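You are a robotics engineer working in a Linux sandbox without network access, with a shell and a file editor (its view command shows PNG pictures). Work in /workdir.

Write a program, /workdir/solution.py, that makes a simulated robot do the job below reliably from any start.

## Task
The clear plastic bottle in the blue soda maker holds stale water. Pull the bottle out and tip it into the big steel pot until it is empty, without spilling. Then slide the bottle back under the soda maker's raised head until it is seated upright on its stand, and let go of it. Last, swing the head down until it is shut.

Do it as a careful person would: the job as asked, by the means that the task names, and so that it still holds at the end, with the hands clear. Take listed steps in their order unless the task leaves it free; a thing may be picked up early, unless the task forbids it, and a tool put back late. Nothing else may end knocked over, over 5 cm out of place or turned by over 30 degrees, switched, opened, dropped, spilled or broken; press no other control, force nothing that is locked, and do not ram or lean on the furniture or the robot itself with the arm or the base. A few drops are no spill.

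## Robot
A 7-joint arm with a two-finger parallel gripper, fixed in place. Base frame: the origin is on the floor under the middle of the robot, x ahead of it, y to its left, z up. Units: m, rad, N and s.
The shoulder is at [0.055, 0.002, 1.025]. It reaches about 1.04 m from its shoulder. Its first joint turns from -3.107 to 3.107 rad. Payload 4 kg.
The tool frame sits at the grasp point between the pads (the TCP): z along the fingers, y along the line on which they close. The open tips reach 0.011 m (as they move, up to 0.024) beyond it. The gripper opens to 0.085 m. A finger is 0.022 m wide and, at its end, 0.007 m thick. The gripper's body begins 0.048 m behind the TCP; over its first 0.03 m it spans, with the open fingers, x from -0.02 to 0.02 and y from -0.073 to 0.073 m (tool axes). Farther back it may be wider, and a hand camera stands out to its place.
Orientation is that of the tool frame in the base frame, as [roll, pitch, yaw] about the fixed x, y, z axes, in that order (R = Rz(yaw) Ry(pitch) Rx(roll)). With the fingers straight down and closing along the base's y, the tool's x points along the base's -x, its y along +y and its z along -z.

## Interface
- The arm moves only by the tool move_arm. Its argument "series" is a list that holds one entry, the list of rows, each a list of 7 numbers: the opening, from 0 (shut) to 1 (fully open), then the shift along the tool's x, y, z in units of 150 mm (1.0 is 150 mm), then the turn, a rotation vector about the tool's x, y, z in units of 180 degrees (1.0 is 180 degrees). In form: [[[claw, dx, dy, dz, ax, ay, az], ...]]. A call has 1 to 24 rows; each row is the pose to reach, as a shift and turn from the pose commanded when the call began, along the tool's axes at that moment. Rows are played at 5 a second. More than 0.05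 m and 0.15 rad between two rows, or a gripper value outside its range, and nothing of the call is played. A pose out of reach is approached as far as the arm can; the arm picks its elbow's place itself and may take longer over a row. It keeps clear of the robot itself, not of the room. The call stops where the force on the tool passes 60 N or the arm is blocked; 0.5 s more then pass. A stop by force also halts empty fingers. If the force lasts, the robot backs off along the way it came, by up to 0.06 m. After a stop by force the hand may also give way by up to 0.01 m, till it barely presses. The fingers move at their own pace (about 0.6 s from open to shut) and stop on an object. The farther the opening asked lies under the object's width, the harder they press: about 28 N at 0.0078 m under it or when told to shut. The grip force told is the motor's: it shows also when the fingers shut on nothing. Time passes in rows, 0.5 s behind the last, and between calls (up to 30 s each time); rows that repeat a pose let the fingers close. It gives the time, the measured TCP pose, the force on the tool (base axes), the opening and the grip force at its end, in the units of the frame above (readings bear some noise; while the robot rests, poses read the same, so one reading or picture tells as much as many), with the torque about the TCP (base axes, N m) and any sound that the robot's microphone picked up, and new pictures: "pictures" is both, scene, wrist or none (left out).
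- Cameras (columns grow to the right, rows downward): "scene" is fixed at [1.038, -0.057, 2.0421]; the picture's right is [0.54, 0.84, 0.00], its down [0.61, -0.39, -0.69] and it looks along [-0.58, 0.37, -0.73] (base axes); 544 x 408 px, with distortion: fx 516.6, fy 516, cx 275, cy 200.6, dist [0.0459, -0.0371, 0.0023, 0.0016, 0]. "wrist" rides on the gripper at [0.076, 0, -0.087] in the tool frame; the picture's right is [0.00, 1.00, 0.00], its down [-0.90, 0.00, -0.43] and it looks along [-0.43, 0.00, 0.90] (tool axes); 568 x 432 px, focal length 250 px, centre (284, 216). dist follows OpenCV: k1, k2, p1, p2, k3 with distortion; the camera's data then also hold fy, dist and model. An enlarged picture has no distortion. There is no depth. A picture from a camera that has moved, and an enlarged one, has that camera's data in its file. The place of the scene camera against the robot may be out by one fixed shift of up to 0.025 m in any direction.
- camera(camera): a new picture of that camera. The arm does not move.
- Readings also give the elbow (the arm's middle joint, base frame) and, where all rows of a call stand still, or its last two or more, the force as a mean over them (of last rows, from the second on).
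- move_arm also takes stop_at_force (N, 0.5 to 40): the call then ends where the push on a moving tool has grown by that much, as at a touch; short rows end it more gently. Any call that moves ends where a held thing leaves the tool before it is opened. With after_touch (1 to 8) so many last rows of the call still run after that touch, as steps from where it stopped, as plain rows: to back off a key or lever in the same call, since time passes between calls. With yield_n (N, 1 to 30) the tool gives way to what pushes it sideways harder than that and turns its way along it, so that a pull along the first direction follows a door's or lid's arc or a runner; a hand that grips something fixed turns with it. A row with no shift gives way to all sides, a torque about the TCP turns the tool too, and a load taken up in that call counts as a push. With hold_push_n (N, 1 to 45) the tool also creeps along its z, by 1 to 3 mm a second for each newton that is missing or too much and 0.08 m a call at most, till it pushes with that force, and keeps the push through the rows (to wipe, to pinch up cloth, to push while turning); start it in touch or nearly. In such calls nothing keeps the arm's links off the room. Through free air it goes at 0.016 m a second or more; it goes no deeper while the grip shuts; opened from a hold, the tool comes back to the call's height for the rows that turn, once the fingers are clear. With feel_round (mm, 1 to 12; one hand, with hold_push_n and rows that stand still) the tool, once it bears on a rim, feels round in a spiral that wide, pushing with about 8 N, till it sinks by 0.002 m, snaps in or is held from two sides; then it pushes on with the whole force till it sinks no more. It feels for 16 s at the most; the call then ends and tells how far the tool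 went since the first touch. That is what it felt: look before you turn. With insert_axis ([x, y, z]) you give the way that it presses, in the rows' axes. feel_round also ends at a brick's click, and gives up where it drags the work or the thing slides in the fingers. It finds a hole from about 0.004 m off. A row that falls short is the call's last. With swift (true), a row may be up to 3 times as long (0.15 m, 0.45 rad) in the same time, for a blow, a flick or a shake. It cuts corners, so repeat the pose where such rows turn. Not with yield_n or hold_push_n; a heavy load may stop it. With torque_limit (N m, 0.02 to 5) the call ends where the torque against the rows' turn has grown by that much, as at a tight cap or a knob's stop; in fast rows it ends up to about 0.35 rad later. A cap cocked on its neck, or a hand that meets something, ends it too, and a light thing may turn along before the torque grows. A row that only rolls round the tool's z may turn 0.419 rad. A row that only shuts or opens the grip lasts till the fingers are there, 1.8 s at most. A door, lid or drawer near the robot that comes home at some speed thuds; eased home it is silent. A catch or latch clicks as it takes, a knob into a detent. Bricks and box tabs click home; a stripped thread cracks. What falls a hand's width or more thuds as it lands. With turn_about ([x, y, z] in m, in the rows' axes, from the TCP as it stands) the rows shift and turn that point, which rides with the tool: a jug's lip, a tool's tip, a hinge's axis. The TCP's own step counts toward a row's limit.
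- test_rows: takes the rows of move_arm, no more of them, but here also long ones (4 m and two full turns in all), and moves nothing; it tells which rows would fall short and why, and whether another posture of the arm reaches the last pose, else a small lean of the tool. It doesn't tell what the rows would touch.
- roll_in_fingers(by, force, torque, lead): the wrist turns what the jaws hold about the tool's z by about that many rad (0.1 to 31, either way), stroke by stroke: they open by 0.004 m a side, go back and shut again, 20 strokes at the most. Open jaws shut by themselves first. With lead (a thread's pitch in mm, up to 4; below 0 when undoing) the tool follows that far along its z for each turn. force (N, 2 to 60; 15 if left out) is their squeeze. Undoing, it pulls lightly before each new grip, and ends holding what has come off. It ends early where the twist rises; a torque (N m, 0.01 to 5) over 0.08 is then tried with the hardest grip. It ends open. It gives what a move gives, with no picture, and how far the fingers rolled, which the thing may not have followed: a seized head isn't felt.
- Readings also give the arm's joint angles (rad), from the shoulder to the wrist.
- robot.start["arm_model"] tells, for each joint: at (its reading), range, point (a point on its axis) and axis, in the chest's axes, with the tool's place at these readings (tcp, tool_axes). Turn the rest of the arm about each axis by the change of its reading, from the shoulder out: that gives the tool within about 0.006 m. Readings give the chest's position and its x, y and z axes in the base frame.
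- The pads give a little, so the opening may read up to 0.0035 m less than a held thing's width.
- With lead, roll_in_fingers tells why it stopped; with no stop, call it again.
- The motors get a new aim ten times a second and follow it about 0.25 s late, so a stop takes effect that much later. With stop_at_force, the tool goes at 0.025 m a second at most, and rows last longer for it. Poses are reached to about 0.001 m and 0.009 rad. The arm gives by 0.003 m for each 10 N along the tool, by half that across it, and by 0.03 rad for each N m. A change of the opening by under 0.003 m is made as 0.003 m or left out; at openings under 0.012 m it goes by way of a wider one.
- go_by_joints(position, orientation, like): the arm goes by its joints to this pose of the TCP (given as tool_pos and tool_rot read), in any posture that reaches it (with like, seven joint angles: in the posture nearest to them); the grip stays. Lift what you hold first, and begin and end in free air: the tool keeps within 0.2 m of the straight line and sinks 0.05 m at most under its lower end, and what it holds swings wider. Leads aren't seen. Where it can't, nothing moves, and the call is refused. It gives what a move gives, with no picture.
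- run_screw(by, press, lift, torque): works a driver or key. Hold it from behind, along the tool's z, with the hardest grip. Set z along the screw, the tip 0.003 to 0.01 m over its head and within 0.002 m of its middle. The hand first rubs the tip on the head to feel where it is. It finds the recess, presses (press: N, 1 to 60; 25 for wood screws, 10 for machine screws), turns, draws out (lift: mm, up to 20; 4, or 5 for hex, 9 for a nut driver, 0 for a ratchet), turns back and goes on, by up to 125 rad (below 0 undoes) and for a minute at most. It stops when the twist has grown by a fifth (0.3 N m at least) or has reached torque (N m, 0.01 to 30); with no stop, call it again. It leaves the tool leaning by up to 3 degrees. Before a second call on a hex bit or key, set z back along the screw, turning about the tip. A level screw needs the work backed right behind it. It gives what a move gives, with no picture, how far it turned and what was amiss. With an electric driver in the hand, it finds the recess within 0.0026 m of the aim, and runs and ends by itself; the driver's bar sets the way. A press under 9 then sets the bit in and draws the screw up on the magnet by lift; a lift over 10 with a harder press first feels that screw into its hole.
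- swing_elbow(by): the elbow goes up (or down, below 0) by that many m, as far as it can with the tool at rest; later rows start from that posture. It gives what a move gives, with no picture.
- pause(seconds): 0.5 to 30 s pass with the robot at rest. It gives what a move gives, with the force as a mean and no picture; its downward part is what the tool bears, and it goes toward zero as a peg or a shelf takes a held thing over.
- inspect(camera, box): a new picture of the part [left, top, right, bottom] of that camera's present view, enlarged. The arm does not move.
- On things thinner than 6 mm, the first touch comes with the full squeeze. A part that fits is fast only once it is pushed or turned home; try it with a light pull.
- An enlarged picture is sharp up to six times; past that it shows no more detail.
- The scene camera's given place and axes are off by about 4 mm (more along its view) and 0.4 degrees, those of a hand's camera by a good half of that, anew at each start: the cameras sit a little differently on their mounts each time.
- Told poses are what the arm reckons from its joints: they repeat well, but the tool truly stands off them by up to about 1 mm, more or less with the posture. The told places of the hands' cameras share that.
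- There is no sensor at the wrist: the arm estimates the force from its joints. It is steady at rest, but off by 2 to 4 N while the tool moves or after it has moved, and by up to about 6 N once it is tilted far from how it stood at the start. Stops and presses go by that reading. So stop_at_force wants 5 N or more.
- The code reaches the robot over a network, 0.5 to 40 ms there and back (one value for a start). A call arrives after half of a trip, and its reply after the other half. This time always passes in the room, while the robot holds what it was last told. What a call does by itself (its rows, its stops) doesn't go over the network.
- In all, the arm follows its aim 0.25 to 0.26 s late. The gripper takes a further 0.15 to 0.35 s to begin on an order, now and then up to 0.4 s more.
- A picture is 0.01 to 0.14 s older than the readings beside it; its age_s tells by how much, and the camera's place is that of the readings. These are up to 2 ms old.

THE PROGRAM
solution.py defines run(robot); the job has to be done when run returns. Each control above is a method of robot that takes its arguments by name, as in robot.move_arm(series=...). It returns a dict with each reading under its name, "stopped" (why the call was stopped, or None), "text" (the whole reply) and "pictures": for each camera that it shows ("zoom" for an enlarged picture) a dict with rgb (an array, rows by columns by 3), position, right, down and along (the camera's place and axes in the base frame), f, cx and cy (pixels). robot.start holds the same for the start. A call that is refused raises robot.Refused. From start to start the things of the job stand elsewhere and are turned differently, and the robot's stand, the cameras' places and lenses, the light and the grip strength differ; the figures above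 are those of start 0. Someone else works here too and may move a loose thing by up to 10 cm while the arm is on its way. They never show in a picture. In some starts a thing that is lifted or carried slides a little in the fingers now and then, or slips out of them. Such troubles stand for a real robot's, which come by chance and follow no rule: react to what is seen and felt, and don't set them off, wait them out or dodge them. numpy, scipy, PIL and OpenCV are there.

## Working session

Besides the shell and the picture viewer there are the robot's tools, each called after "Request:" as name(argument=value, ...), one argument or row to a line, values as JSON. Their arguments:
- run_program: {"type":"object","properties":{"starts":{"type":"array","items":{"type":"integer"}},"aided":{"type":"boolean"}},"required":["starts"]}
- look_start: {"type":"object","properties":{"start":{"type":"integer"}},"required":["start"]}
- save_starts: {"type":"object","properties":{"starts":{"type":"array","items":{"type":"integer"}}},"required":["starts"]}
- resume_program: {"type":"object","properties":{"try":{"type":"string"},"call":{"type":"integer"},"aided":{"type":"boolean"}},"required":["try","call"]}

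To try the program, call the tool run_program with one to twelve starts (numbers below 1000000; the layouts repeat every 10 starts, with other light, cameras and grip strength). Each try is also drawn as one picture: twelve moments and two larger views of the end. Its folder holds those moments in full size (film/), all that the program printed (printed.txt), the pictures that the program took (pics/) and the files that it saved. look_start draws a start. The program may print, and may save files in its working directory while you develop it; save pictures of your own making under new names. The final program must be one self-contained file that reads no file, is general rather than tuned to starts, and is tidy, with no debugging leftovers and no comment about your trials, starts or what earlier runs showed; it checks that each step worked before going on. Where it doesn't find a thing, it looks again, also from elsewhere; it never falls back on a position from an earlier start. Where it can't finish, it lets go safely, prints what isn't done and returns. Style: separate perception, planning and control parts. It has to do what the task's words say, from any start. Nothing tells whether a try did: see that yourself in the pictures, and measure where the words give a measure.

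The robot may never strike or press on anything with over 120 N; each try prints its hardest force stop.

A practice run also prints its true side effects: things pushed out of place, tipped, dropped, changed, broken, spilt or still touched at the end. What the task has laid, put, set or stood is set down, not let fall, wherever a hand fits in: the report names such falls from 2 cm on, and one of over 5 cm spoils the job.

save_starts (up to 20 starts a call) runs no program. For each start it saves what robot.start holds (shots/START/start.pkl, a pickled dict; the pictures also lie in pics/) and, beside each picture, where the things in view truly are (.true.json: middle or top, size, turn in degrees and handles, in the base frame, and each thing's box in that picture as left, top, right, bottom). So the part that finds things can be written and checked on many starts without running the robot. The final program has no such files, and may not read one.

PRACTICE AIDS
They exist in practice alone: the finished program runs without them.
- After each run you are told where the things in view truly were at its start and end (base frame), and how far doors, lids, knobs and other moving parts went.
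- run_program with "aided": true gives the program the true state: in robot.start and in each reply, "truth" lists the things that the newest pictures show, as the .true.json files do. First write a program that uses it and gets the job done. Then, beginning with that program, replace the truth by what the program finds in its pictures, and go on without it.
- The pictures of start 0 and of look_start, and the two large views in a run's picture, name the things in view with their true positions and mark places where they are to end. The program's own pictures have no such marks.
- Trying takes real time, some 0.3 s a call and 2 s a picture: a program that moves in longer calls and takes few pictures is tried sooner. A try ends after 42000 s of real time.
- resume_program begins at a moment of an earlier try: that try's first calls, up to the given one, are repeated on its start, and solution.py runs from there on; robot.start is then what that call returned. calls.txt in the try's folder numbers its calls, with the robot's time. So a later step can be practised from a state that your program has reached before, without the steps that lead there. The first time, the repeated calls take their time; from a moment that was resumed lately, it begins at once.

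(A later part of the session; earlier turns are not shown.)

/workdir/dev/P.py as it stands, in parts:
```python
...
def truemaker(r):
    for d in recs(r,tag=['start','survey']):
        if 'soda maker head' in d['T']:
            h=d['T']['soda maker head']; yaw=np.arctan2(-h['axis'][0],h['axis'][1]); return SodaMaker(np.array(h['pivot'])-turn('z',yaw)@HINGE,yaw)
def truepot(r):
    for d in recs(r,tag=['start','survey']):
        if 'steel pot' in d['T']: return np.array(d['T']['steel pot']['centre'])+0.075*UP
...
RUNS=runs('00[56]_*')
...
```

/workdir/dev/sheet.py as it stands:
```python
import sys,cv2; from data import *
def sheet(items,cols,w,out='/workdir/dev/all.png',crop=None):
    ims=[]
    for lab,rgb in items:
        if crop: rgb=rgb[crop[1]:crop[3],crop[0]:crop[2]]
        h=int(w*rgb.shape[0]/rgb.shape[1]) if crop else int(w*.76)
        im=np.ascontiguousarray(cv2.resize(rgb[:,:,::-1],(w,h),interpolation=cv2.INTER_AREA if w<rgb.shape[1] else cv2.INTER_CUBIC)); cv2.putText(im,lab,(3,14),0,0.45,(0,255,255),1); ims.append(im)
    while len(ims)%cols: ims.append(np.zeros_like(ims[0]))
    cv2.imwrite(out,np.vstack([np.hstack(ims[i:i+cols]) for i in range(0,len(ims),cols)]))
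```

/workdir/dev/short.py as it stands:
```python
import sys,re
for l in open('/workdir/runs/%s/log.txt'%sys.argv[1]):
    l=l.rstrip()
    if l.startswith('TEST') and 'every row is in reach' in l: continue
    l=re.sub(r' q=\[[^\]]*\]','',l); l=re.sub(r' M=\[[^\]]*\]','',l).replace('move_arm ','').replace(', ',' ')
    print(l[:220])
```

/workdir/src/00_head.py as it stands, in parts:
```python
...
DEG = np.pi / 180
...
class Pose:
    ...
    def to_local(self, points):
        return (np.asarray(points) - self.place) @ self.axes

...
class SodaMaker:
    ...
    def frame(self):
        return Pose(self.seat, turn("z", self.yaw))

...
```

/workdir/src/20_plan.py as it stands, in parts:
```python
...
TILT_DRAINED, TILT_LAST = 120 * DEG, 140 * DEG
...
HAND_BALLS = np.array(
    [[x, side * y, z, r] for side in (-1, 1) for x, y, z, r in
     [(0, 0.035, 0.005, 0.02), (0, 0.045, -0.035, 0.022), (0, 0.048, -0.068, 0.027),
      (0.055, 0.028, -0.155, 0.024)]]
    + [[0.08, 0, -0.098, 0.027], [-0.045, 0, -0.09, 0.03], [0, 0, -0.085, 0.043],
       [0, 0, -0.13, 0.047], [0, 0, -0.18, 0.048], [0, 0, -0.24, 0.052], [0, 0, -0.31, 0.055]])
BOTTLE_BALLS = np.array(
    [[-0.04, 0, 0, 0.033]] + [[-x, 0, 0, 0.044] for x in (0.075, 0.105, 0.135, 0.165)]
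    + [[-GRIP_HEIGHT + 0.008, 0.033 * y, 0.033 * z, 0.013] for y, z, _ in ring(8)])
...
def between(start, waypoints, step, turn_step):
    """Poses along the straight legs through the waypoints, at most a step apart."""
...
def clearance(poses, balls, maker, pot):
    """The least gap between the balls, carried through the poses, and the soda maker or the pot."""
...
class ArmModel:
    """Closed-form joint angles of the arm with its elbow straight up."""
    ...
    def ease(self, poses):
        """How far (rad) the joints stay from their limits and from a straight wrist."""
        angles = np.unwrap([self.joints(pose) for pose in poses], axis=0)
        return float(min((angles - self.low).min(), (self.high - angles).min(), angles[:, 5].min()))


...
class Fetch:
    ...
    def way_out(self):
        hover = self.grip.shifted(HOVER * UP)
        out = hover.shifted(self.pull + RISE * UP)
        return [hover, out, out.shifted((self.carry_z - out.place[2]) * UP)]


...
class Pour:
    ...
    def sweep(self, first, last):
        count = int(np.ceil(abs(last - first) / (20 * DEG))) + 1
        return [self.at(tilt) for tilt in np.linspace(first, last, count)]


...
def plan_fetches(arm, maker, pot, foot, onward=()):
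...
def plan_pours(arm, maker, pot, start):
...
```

Request:
run_program(
  starts=[20,23,24,25,26,27,29,31,32,38],
)

```text
start 20: the program ran to its end; ended at 107 s after 59 calls; force stops 0; side effects: none; picture: runs/008_start20/film.png
truly, at the start (base frame, m): soda bottle middle [0.661, 0.407, 1.025], turned 45.0 degrees; steel pot middle [0.495, 0.156, 0.975], turned 57.0 degrees; soda maker head middle [0.705, 0.45, 1.313], turned to 49.8 degrees (shut 0.0, open 50.0); jug rinser star middle [0.665, 0.028, 0.923], slid to -0.0 (shut 0.0, open 0.007); orange half middle [0.311, 0.354, 0.926]; blender speed dial middle [0.762, 0.168, 0.985], turned to 0.0 degrees (shut 0.0, open 120.0)
truly, at the end (base frame, m): soda bottle middle [0.659, 0.406, 1.025], turned 45.0 degrees; steel pot middle [0.495, 0.156, 0.975], turned 57.0 degrees; soda maker stand top [0.661, 0.407, 0.915], turned 45.0 degrees; soda maker head middle [0.685, 0.43, 1.237], turned to -0.0 degrees (shut 0.0, open 50.0); soda maker gas button middle [0.661, 0.407, 1.273], slid to -0.0 (shut 0.0, open 0.003); bean dispenser lever middle [0.577, 0.577, 1.271], turned to -0.0 degrees (shut 0.0, open 40.0); blender lid middle [0.827, 0.233, 1.262], turned -45.0 degrees; blender jug middle [0.845, 0.216, 1.153], turned -45.0 degrees; soda maker middle [0.691, 0.437, 1.065], turned -45.0 degrees; blender speed dial middle [0.762, 0.168, 0.985], turned to 0.0 degrees (shut 0.0, open 120.0); citrus press lever middle [0.31, 0.663, 1.287], turned to 70.0 degrees (shut 0.0, open 70.0)
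truly, parts that move: soda maker head turns from 0 (shut) to 50 (open) degrees: 49.8 at the start, -0 to 49.9 on the way, -0 at the end; jug rinser star slides from 0 (shut) to 7 (open) mm: -0 at the start, -0 to -0 on the way, -0 at the end; blender speed dial turns from 0 (shut) to 120 (open) degrees: 0 at the start, 0 to 0 on the way, 0 at the end; soda maker gas button slides from 0 (shut) to 3 (open) mm: -0 at the start, -0 to -0 on the way, -0 at the end; bean dispenser lever turns from 0 (shut) to 40 (open) degrees: -0 at the start, -0 to -0 on the way, -0 at the end; blender drive turns from 0 (shut) to 180 (open) degrees: -0 at the start, -0 to -0 on the way, -0 at the end; citrus press lever turns from 0 (shut) to 70 (open) degrees: 70 at the start, 70 to 70 on the way, 70 at the end
Done.

start 23: the program ran to its end; ended at 121 s after 80 calls; force stops 0; side effects: none; picture: runs/008_start23/film.png
truly, at the start (base frame, m): soda bottle middle [0.674, 0.12, 1.025], turned 0.0 degrees; steel pot middle [0.454, 0.081, 0.975], turned 98.0 degrees; soda maker stand top [0.674, 0.12, 0.915], turned 0.0 degrees; soda maker head middle [0.736, 0.12, 1.313], turned to 49.8 degrees (shut 0.0, open 50.0); soda maker middle [0.717, 0.12, 1.065], turned -90.0 degrees; blender speed dial middle [0.657, -0.12, 0.985], turned to 0.0 degrees (shut 0.0, open 120.0); jug rinser star middle [0.49, -0.15, 0.923], slid to -0.0 (shut 0.0, open 0.007); orange half middle [0.47, 0.33, 0.926]; blender jug middle [0.75, -0.145, 1.153], turned -90.0 degrees; blender drive middle [0.75, -0.12, 1.046], turned to -0.0 degrees (shut 0.0, open 180.0); lemon half middle [0.57, 0.33, 0.923]; citrus board middle [0.52, 0.33, 0.906], turned -90.0 degrees;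 soda maker gas button middle [0.742, 0.12, 1.362], slid to -0.0 (shut 0.0, open 0.003); blender lid middle [0.75, -0.12, 1.262], turned -90.0 degrees; blender middle [0.75, -0.12, 0.975], turned -90.0 degrees; water glass middle [0.674, 0.35, 0.94], turned 0.0 degrees
truly, at the end (base frame, m): soda bottle middle [0.674, 0.12, 1.025], turned -9.0 degrees; steel pot middle [0.454, 0.081, 0.975], turned 98.0 degrees; soda maker stand top [0.674, 0.12, 0.915], turned 0.0 degrees; soda maker head middle [0.708, 0.12, 1.237], turned to -0.0 degrees (shut 0.0, open 50.0); soda maker gas button middle [0.674, 0.12, 1.273], slid to -0.0 (shut 0.0, open 0.003); blender lid middle [0.75, -0.12, 1.262], turned -90.0 degrees; bean dispenser lever middle [0.816, 0.3, 1.271], turned to -0.0 degrees (shut 0.0, open 40.0); soda maker middle [0.716, 0.12, 1.065], turned -90.0 degrees; blender jug middle [0.75, -0.145, 1.153], turned -90.0 degrees; blender drive middle [0.75, -0.12, 1.046], turned to -0.0 degrees (shut 0.0, open 180.0); blender speed dial middle [0.657, -0.12, 0.985], turned to 0.0 degrees (shut 0.0, open 120.0); orange half middle [0.47, 0.33, 0.926]
truly, parts that move: soda maker head turns from 0 (shut) to 50 (open) degrees: 49.8 at the start, -0 to 49.8 on the way, -0 at the end; blender speed dial turns from 0 (shut) to 120 (open) degrees: 0 at the start, 0 to 0 on the way, 0 at the end; jug rinser star slides from 0 (shut) to 7 (open) mm: -0 at the start, -0 to -0 on the way, -0 at the end; blender drive turns from 0 (shut) to 180 (open) degrees: -0 at the start, -0 to -0 on the way, -0 at the end; soda maker gas button slides from 0 (shut) to 3 (open) mm: -0 at the start, -0 to -0 on the way, -0 at the end; bean dispenser lever turns from 0 (shut) to 40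 (open) degrees: -0 at the start, -0 to -0 on the way, -0 at the end; citrus press lever turns from 0 (shut) to 70 (open) degrees: 70 at the start, 70 to 70 on the way, 70 at the end
Done.

start 24: the program ran to its end; ended at 106 s after 61 calls; force stops 0; side effects: none; picture: runs/008_start24/film.png
truly, at the start (base frame, m): soda bottle middle [0.606, 0.351, 1.025], turned 45.0 degrees; steel pot middle [0.489, 0.154, 0.975], turned -39.0 degrees; soda maker head middle [0.65, 0.395, 1.313], turned to 49.8 degrees (shut 0.0, open 50.0); jug rinser star middle [0.665, 0.028, 0.923], slid to -0.0 (shut 0.0, open 0.007); orange half middle [0.311, 0.354, 0.926]
truly, at the end (base frame, m): soda bottle middle [0.606, 0.351, 1.025], turned 46.0 degrees; steel pot middle [0.489, 0.154, 0.975], turned -39.0 degrees; soda maker stand top [0.606, 0.351, 0.915], turned 45.0 degrees; soda maker head middle [0.63, 0.375, 1.237], turned to -0.0 degrees (shut 0.0, open 50.0); soda maker gas button middle [0.606, 0.351, 1.273], slid to -0.0 (shut 0.0, open 0.003); blender lid middle [0.827, 0.233, 1.262], turned -45.0 degrees; bean dispenser lever middle [0.577, 0.577, 1.271], turned to -0.0 degrees (shut 0.0, open 40.0); soda maker middle [0.636, 0.381, 1.065], turned -45.0 degrees; blender jug middle [0.845, 0.216, 1.153], turned -45.0 degrees; blender drive middle [0.827, 0.233, 1.046], turned to -0.0 degrees (shut 0.0, open 180.0); blender speed dial middle [0.762, 0.168, 0.985], turned to 0.0 degrees (shut 0.0, open 120.0)
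truly, parts that move: soda maker head turns from 0 (shut) to 50 (open) degrees: 49.8 at the start, -0 to 49.8 on the way, -0 at the end; jug rinser star slides from 0 (shut) to 7 (open) mm: -0 at the start, -0 to -0 on the way, -0 at the end; soda maker gas button slides from 0 (shut) to 3 (open) mm: -0 at the start, -0 to -0 on the way, -0 at the end; bean dispenser lever turns from 0 (shut) to 40 (open) degrees: -0 at the start, -0 to -0 on the way, -0 at the end; blender speed dial turns from 0 (shut) to 120 (open) degrees: 0 at the start, 0 to 0 on the way, 0 at the end; blender drive turns from 0 (shut) to 180 (open) degrees: -0 at the start, -0 to -0 on the way, -0 at the end; citrus press lever turns from 0 (shut) to 70 (open) degrees: 70 at the start, 70 to 70 on the way, 70 at the end
Done.

start 25: the program ran to its end; ended at 101 s after 59 calls; force stops 0; side effects: none; picture: runs/008_start25/film.png
truly, at the start (base frame, m): soda bottle middle [0.62, 0.255, 1.025], turned 0.0 degrees; steel pot middle [0.389, 0.189, 0.975], turned 66.0 degrees; soda maker stand top [0.62, 0.255, 0.915], turned 0.0 degrees; soda maker head middle [0.682, 0.255, 1.313], turned to 49.8 degrees (shut 0.0, open 50.0); jug rinser star middle [0.39, -0.05, 0.923], slid to -0.0 (shut 0.0, open 0.007); blender speed dial middle [0.557, -0.02, 0.985], turned to 0.0 degrees (shut 0.0, open 120.0); blender jug middle [0.65, -0.045, 1.153], turned -90.0 degrees; blender lid middle [0.65, -0.02, 1.262], turned -90.0 degrees; blender middle [0.65, -0.02, 0.975], turned -90.0 degrees; napkin drawer middle [0.381, 0.1, 0.705], slid to 0.0 (shut 0.0, open 0.37)
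truly, at the end (base frame, m): soda bottle middle [0.62, 0.257, 1.025], turned 0.0 degrees; steel pot middle [0.389, 0.189, 0.975], turned 66.0 degrees; soda maker stand top [0.62, 0.255, 0.915], turned 0.0 degrees; soda maker head middle [0.654, 0.255, 1.237], turned to -0.0 degrees (shut 0.0, open 50.0); soda maker gas button middle [0.62, 0.255, 1.273], slid to -0.0 (shut 0.0, open 0.003); bean dispenser lever middle [0.716, 0.4, 1.271], turned to -0.0 degrees (shut 0.0, open 40.0); blender lid middle [0.65, -0.02, 1.262], turned -90.0 degrees; soda maker middle [0.662, 0.255, 1.065], turned -90.0 degrees; blender jug middle [0.65, -0.045, 1.153], turned -90.0 degrees; citrus press lever middle [0.588, 0.65, 1.287], turned to 70.0 degrees (shut 0.0, open 70.0); lemon half middle [0.47, 0.43, 0.923]; orange half middle [0.37, 0.43, 0.926]; blender speed dial middle [0.557, -0.02, 0.985], turned to 0.0 degrees (shut 0.0, open 120.0)
truly, parts that move: soda maker head turns from 0 (shut) to 50 (open) degrees: 49.8 at the start, -0 to 49.8 on the way, -0 at the end; jug rinser star slides from 0 (shut) to 7 (open) mm: -0 at the start, -0 to -0 on the way, -0 at the end; blender speed dial turns from 0 (shut) to 120 (open) degrees: 0 at the start, 0 to 0 on the way, 0 at the end; napkin drawer slides from 0 (shut) to 370 (open) mm: 0 at the start, 0 to 0 on the way, 0 at the end; bean dispenser lever turns from 0 (shut) to 40 (open) degrees: -0 at the start, -0 to -0 on the way, -0 at the end; blender drive turns from 0 (shut) to 180 (open) degrees: -0 at the start, -0 to -0 on the way, -0 at the end; citrus press lever turns from 0 (shut) to 70 (open) degrees: 70 at the start, 70 to 70 on the way, 70 at the end; soda maker gas button slides from 0 (shut) to 3 (open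) mm: -0 at the start, -0 to -0 on the way, -0 at the end
Done.

start 26: the program ran to its end; ended at 102 s after 60 calls; force stops 0; side effects: none; picture: runs/008_start26/film.png
truly, at the start (base frame, m): soda bottle middle [0.62, 0.072, 1.025], turned 0.0 degrees; steel pot middle [0.367, 0.023, 0.975], turned -179.0 degrees; soda maker stand top [0.62, 0.072, 0.915], turned 0.0 degrees; soda maker head middle [0.682, 0.072, 1.313], turned to 49.8 degrees (shut 0.0, open 50.0); orange half middle [0.37, 0.23, 0.926]; lemon half middle [0.47, 0.23, 0.923]; citrus board middle [0.42, 0.23, 0.906], turned -90.0 degrees; blender speed dial middle [0.557, -0.22, 0.985], turned to 0.0 degrees (shut 0.0, open 120.0); jug rinser star middle [0.39, -0.25, 0.923], slid to -0.0 (shut 0.0, open 0.007); soda maker middle [0.663, 0.072, 1.065], turned -90.0 degrees; blender jug middle [0.65, -0.245, 1.153], turned -90.0 degrees; soda maker gas button middle [0.688, 0.072, 1.362], slid to -0.0 (shut 0.0, open 0.003); blender lid middle [0.65, -0.22, 1.262], turned -90.0 degrees; blender middle [0.65, -0.22, 0.975], turned -90.0 degrees; bean dispenser lever middle [0.716, 0.2, 1.271], turned to -0.0 degrees (shut 0.0, open 40.0); water glass middle [0.62, 0.302, 0.94], turned 0.0 degrees
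truly, at the end (base frame, m): soda bottle middle [0.621, 0.072, 1.025], turned 4.0 degrees; steel pot middle [0.367, 0.023, 0.975], turned -179.0 degrees; soda maker stand top [0.619, 0.074, 0.915], turned -1.0 degrees; soda maker head middle [0.653, 0.073, 1.237], turned to -0.0 degrees (shut 0.0, open 50.0); soda maker gas button middle [0.619, 0.074, 1.273], slid to -0.0 (shut 0.0, open 0.003); bean dispenser lever middle [0.716, 0.2, 1.271], turned to -0.0 degrees (shut 0.0, open 40.0); blender lid middle [0.65, -0.22, 1.262], turned -90.0 degrees; soda maker middle [0.662, 0.073, 1.065], turned -91.0 degrees; citrus press lever middle [0.588, 0.45, 1.287], turned to 70.0 degrees (shut 0.0, open 70.0); blender jug middle [0.65, -0.245, 1.153], turned -90.0 degrees; lemon half middle [0.47, 0.23, 0.923]; orange half middle [0.37, 0.23, 0.926]; citrus board middle [0.42, 0.23, 0.906], turned -90.0 degrees
truly, parts that move: soda maker head turns from 0 (shut) to 50 (open) degrees: 49.8 at the start, -0 to 49.9 on the way, -0 at the end; blender speed dial turns from 0 (shut) to 120 (open) degrees: 0 at the start, 0 to 0 on the way, 0 at the end; jug rinser star slides from 0 (shut) to 7 (open) mm: -0 at the start, -0 to -0 on the way, -0 at the end; soda maker gas button slides from 0 (shut) to 3 (open) mm: -0 at the start, -0 to -0 on the way, -0 at the end; bean dispenser lever turns from 0 (shut) to 40 (open) degrees: -0 at the start, -0 to -0 on the way, -0 at the end; blender drive turns from 0 (shut) to 180 (open) degrees: -0 at the start, -0 to -0 on the way, -0 at the end; citrus press lever turns from 0 (shut) to 70 (open) degrees: 70 at the start, 70 to 70 on the way, 70 at the end
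Done.

start 27: the program ran to its end; ended at 106 s after 61 calls; force stops 0; side effects: none; picture: runs/008_start27/film.png
truly, at the start (base frame, m): soda bottle middle [0.675, 0.279, 1.025], turned 45.0 degrees; steel pot middle [0.555, 0.09, 0.975], turned 73.0 degrees; soda maker head middle [0.719, 0.323, 1.313], turned to 49.8 degrees (shut 0.0, open 50.0); orange half middle [0.382, 0.283, 0.926]; jug rinser star middle [0.735, -0.042, 0.923], slid to -0.0 (shut 0.0, open 0.007); citrus board middle [0.417, 0.318, 0.906], turned -45.0 degrees
truly, at the end (base frame, m): soda bottle middle [0.675, 0.28, 1.025], turned 46.0 degrees; steel pot middle [0.555, 0.09, 0.975], turned 73.0 degrees; soda maker stand top [0.675, 0.279, 0.915], turned 45.0 degrees; soda maker head middle [0.699, 0.303, 1.237], turned to -0.0 degrees (shut 0.0, open 50.0); soda maker gas button middle [0.675, 0.279, 1.273], slid to -0.0 (shut 0.0, open 0.003); blender lid middle [0.898, 0.163, 1.262], turned -45.0 degrees; bean dispenser lever middle [0.648, 0.506, 1.271], turned to -0.0 degrees (shut 0.0, open 40.0); soda maker middle [0.705, 0.309, 1.065], turned -45.0 degrees; blender jug middle [0.916, 0.145, 1.153], turned -45.0 degrees; blender drive middle [0.898, 0.163, 1.046], turned to -0.0 degrees (shut 0.0, open 180.0); blender speed dial middle [0.832, 0.097, 0.985], turned to 0.0 degrees (shut 0.0, open 120.0)
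truly, parts that move: soda maker head turns from 0 (shut) to 50 (open) degrees: 49.8 at the start, -0 to 49.9 on the way, -0 at the end; jug rinser star slides from 0 (shut) to 7 (open) mm: -0 at the start, -0 to -0 on the way, -0 at the end; citrus press lever turns from 0 (shut) to 70 (open) degrees: 70 at the start, 70 to 70 on the way, 70 at the end; soda maker gas button slides from 0 (shut) to 3 (open) mm: -0 at the start, -0 to -0 on the way, -0 at the end; bean dispenser lever turns from 0 (shut) to 40 (open) degrees: -0 at the start, -0 to -0 on the way, -0 at the end; blender speed dial turns from 0 (shut) to 120 (open) degrees: 0 at the start, 0 to 0 on the way, 0 at the end; blender drive turns from 0 (shut) to 180 (open) degrees: -0 at the start, -0 to -0 on the way, -0 at the end
Done.

start 29: the program ran to its end; ended at 104 s after 61 calls; force stops 0; side effects: none; picture: runs/008_start29/film.png
truly, at the start (base frame, m): soda bottle middle [0.603, 0.344, 1.025], turned 45.0 degrees; steel pot middle [0.499, 0.135, 0.975], turned 11.0 degrees; soda maker stand top [0.603, 0.344, 0.915], turned 45.0 degrees; soda maker head middle [0.647, 0.388, 1.313], turned to 49.8 degrees (shut 0.0, open 50.0); jug rinser star middle [0.665, -0.042, 0.923], slid to -0.0 (shut 0.0, open 0.007); orange half middle [0.311, 0.283, 0.926]; citrus board middle [0.346, 0.318, 0.906], turned -45.0 degrees; lemon half middle [0.382, 0.354, 0.923]; blender speed dial middle [0.762, 0.097, 0.985], turned to 0.0 degrees (shut 0.0, open 120.0)
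truly, at the end (base frame, m): soda bottle middle [0.603, 0.345, 1.025], turned 41.0 degrees; steel pot middle [0.499, 0.135, 0.975], turned 11.0 degrees; soda maker stand top [0.603, 0.344, 0.915], turned 45.0 degrees; soda maker head middle [0.627, 0.368, 1.237], turned to -0.0 degrees (shut 0.0, open 50.0); soda maker gas button middle [0.603, 0.344, 1.273], slid to -0.0 (shut 0.0, open 0.003); bean dispenser lever middle [0.577, 0.506, 1.271], turned to -0.0 degrees (shut 0.0, open 40.0); blender lid middle [0.827, 0.163, 1.262], turned -45.0 degrees; soda maker middle [0.633, 0.374, 1.065], turned -45.0 degrees; blender jug middle [0.845, 0.145, 1.153], turned -45.0 degrees; lemon half middle [0.382, 0.354, 0.923]; orange half middle [0.311, 0.283, 0.926]; citrus board middle [0.346, 0.318, 0.906], turned -45.0 degrees
truly, parts that move: soda maker head turns from 0 (shut) to 50 (open) degrees: 49.8 at the start, -0 to 49.8 on the way, -0 at the end; jug rinser star slides from 0 (shut) to 7 (open) mm: -0 at the start, -0 to -0 on the way, -0 at the end; blender speed dial turns from 0 (shut) to 120 (open) degrees: 0 at the start, 0 to 0 on the way, 0 at the end; soda maker gas button slides from 0 (shut) to 3 (open) mm: -0 at the start, -0 to -0 on the way, -0 at the end; bean dispenser lever turns from 0 (shut) to 40 (open) degrees: -0 at the start, -0 to -0 on the way, -0 at the end; citrus press lever turns from 0 (shut) to 70 (open) degrees: 70 at the start, 70 to 70 on the way, 70 at the end; blender drive turns from 0 (shut) to 180 (open) degrees: -0 at the start, -0 to -0 on the way, -0 at the end
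Done.

start 31: the program ran to its end; ended at 106 s after 61 calls; force stops 0; side effects: none; picture: runs/008_start31/film.png
truly, at the start (base frame, m): soda bottle middle [0.621, 0.17, 1.025], turned 0.0 degrees; steel pot middle [0.381, 0.14, 0.975], turned 0.0 degrees; soda maker stand top [0.621, 0.17, 0.915], turned 0.0 degrees; soda maker head middle [0.683, 0.17, 1.313], turned to 49.8 degrees (shut 0.0, open 50.0); blender speed dial middle [0.607, -0.07, 0.985], turned to 0.0 degrees (shut 0.0, open 120.0); blender jug middle [0.7, -0.095, 1.153], turned -90.0 degrees; jug rinser star middle [0.44, -0.1, 0.923], slid to -0.0 (shut 0.0, open 0.007); blender lid middle [0.7, -0.07, 1.262], turned -90.0 degrees; blender middle [0.7, -0.07, 0.975], turned -90.0 degrees; soda maker middle [0.664, 0.17, 1.065], turned -90.0 degrees; contact grill lid middle [0.646, -0.47, 1.076], turned to -0.0 degrees (shut 0.0, open 80.0); soda maker gas button middle [0.689, 0.17, 1.362], slid to -0.0 (shut 0.0, open 0.003)
truly, at the end (base frame, m): soda bottle middle [0.62, 0.171, 1.025], turned -13.0 degrees; steel pot middle [0.381, 0.14, 0.975], turned 0.0 degrees; soda maker stand top [0.621, 0.171, 0.915], turned 0.0 degrees; soda maker head middle [0.654, 0.17, 1.237], turned to -0.0 degrees (shut 0.0, open 50.0); soda maker gas button middle [0.621, 0.171, 1.273], slid to -0.0 (shut 0.0, open 0.003); blender lid middle [0.7, -0.07, 1.262], turned -90.0 degrees; bean dispenser lever middle [0.766, 0.35, 1.271], turned to -0.0 degrees (shut 0.0, open 40.0); soda maker middle [0.663, 0.17, 1.065], turned -90.0 degrees; blender jug middle [0.7, -0.095, 1.153], turned -90.0 degrees; blender drive middle [0.7, -0.07, 1.046], turned to -0.0 degrees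 (shut 0.0, open 180.0); blender speed dial middle [0.607, -0.07, 0.985], turned to 0.0 degrees (shut 0.0, open 120.0)
truly, parts that move: soda maker head turns from 0 (shut) to 50 (open) degrees: 49.8 at the start, -0 to 49.8 on the way, -0 at the end; blender speed dial turns from 0 (shut) to 120 (open) degrees: 0 at the start, 0 to 0 on the way, 0 at the end; jug rinser star slides from 0 (shut) to 7 (open) mm: -0 at the start, -0 to -0 on the way, -0 at the end; contact grill lid turns from 0 (shut) to 80 (open) degrees: -0 at the start, -0 to -0 on the way, -0 at the end; soda maker gas button slides from 0 (shut) to 3 (open) mm: -0 at the start, -0 to -0 on the way, -0 at the end; bean dispenser lever turns from 0 (shut) to 40 (open) degrees: -0 at the start, -0 to -0 on the way, -0 at the end; blender drive turns from 0 (shut) to 180 (open) degrees: -0 at the start, -0 to -0 on the way, -0 at the end; citrus press lever turns from 0 (shut) to 70 (open) degrees: 70 at the start, 70 to 70 on the way, 70 at the end
Done.

start 32: the program ran to its end; ended at 79 s after 46 calls; force stops 0; side effects: none; picture: runs/008_start32/film.png
truly, at the start (base frame, m): soda bottle middle [0.62, 0.086, 1.025], turned 0.0 degrees; steel pot middle [0.345, 0.044, 0.975], turned 168.0 degrees; soda maker stand top [0.62, 0.086, 0.915], turned 0.0 degrees; soda maker head middle [0.682, 0.086, 1.313], turned to 49.8 degrees (shut 0.0, open 50.0); jug rinser star middle [0.39, -0.15, 0.923], slid to -0.0 (shut 0.0, open 0.007); blender jug middle [0.65, -0.145, 1.153], turned -90.0 degrees; blender lid middle [0.65, -0.12, 1.262], turned -90.0 degrees; orange half middle [0.37, 0.33, 0.926]; soda maker middle [0.663, 0.086, 1.065], turned -90.0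 degrees; blender middle [0.65, -0.12, 0.975], turned -90.0 degrees; lemon half middle [0.47, 0.33, 0.923]; citrus board middle [0.42, 0.33, 0.906], turned -90.0 degrees; water glass middle [0.62, 0.316, 0.94], turned 0.0 degrees; napkin drawer middle [0.381, 0.0, 0.705], slid to 0.0 (shut 0.0, open 0.37)
truly, at the end (base frame, m): soda bottle middle [0.62, 0.087, 1.025], turned 5.0 degrees; steel pot middle [0.345, 0.044, 0.975], turned 168.0 degrees; soda maker head middle [0.681, 0.086, 1.313], turned to 49.8 degrees (shut 0.0, open 50.0); soda maker middle [0.663, 0.086, 1.065], turned -90.0 degrees; blender jug middle [0.65, -0.145, 1.153], turned -90.0 degrees; blender speed dial middle [0.557, -0.12, 0.985], turned to 0.0 degrees (shut 0.0, open 120.0); bean dispenser lever middle [0.716, 0.3, 1.271], turned to -0.0 degrees (shut 0.0, open 40.0); blender lid middle [0.65, -0.12, 1.262], turned -90.0 degrees; water glass middle [0.62, 0.316, 0.94], turned 0.0 degrees; blender middle [0.65, -0.12, 0.975], turned -90.0 degrees; lemon half middle [0.47, 0.33, 0.923]; citrus board middle [0.42, 0.33, 0.906], turned -90.0 degrees; bean cup middle [0.79, 0.3, 0.95], turned -90.0 degrees; jug rinser star middle [0.39, -0.15, 0.923], slid to -0.0 (shut 0.0, open 0.007)
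truly, parts that move: soda maker head turns from 0 (shut) to 50 (open) degrees: 49.8 at the start, 49.8 to 49.8 on the way, 49.8 at the end; jug rinser star slides from 0 (shut) to 7 (open) mm: -0 at the start, -0 to -0 on the way, -0 at the end; napkin drawer slides from 0 (shut) to 370 (open) mm: 0 at the start, 0 to 0 on the way, 0 at the end; bean dispenser lever turns from 0 (shut) to 40 (open) degrees: -0 at the start, -0 to -0 on the way, -0 at the end; blender speed dial turns from 0 (shut) to 120 (open) degrees: 0 at the start, 0 to 0 on the way, 0 at the end; blender drive turns from 0 (shut) to 180 (open) degrees: -0 at the start, -0 to -0 on the way, -0 at the end; citrus press lever turns from 0 (shut) to 70 (open) degrees: 70 at the start, 70 to 70 on the way, 70 at the end
Giving up: row 1 steps farther than a row can; nothing moved.
Not done: seating it, shutting the head.

start 38: the program ran to its end; ended at 120 s after 75 calls; force stops 0; side effects: none; picture: runs/008_start38/film.png
truly, at the start (base frame, m): soda bottle middle [0.632, -0.18, 1.025], turned -45.0 degrees; steel pot middle [0.441, -0.031, 0.975], turned -45.0 degrees; soda maker stand top [0.632, -0.18, 0.915], turned -45.0 degrees; soda maker head middle [0.676, -0.223, 1.313], turned to 49.8 degrees (shut 0.0, open 50.0); soda maker middle [0.662, -0.21, 1.065], turned -135.0 degrees; blender speed dial middle [0.451, -0.337, 0.985], turned to 0.0 degrees (shut 0.0, open 120.0); jug rinser star middle [0.311, -0.24, 0.923], slid to -0.0 (shut 0.0, open 0.007); blender jug middle [0.499, -0.421, 1.153], turned -135.0 degrees; blender lid middle [0.516, -0.403, 1.262], turned -135.0 degrees; soda maker gas button middle [0.68, -0.227, 1.362], slid to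 -0.0 (shut 0.0, open 0.003); orange half middle [0.636, 0.113, 0.926]; lemon half middle [0.707, 0.042, 0.923]; blender middle [0.516, -0.403, 0.975], turned -135.0 degrees; citrus board middle [0.672, 0.078, 0.906], turned -135.0 degrees; water glass middle [0.795, -0.017, 0.94], turned -45.0 degrees
truly, at the end (base frame, m): soda bottle middle [0.633, -0.178, 1.025], turned -40.0 degrees; steel pot middle [0.441, -0.031, 0.975], turned -45.0 degrees; soda maker stand top [0.632, -0.179, 0.915], turned -45.0 degrees; soda maker head middle [0.656, -0.203, 1.237], turned to -0.0 degrees (shut 0.0, open 50.0); soda maker gas button middle [0.632, -0.179, 1.273], slid to -0.0 (shut 0.0, open 0.003); blender lid middle [0.516, -0.403, 1.262], turned -135.0 degrees; bean dispenser lever middle [0.86, -0.153, 1.271], turned to -0.0 degrees (shut 0.0, open 40.0); soda maker middle [0.662, -0.209, 1.065], turned -135.0 degrees; blender jug middle [0.499, -0.421, 1.153], turned -135.0 degrees; blender drive middle [0.516, -0.403, 1.046], turned to -0.0 degrees (shut 0.0, open 180.0); blender speed dial middle [0.451, -0.337, 0.985], turned to 0.0 degrees (shut 0.0, open 120.0); orange half middle [0.636, 0.113, 0.926]
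truly, parts that move: soda maker head turns from 0 (shut) to 50 (open) degrees: 49.8 at the start, -0 to 49.9 on the way, -0 at the end; blender speed dial turns from 0 (shut) to 120 (open) degrees: 0 at the start, 0 to 0 on the way, 0 at the end; jug rinser star slides from 0 (shut) to 7 (open) mm: -0 at the start, -0 to -0 on the way, -0 at the end; soda maker gas button slides from 0 (shut) to 3 (open) mm: -0 at the start, -0 to -0 on the way, -0 at the end; blender drive turns from 0 (shut) to 180 (open) degrees: -0 at the start, -0 to -0 on the way, -0 at the end; bean dispenser lever turns from 0 (shut) to 40 (open) degrees: -0 at the start, -0 to -0 on the way, -0 at the end
Done.
```

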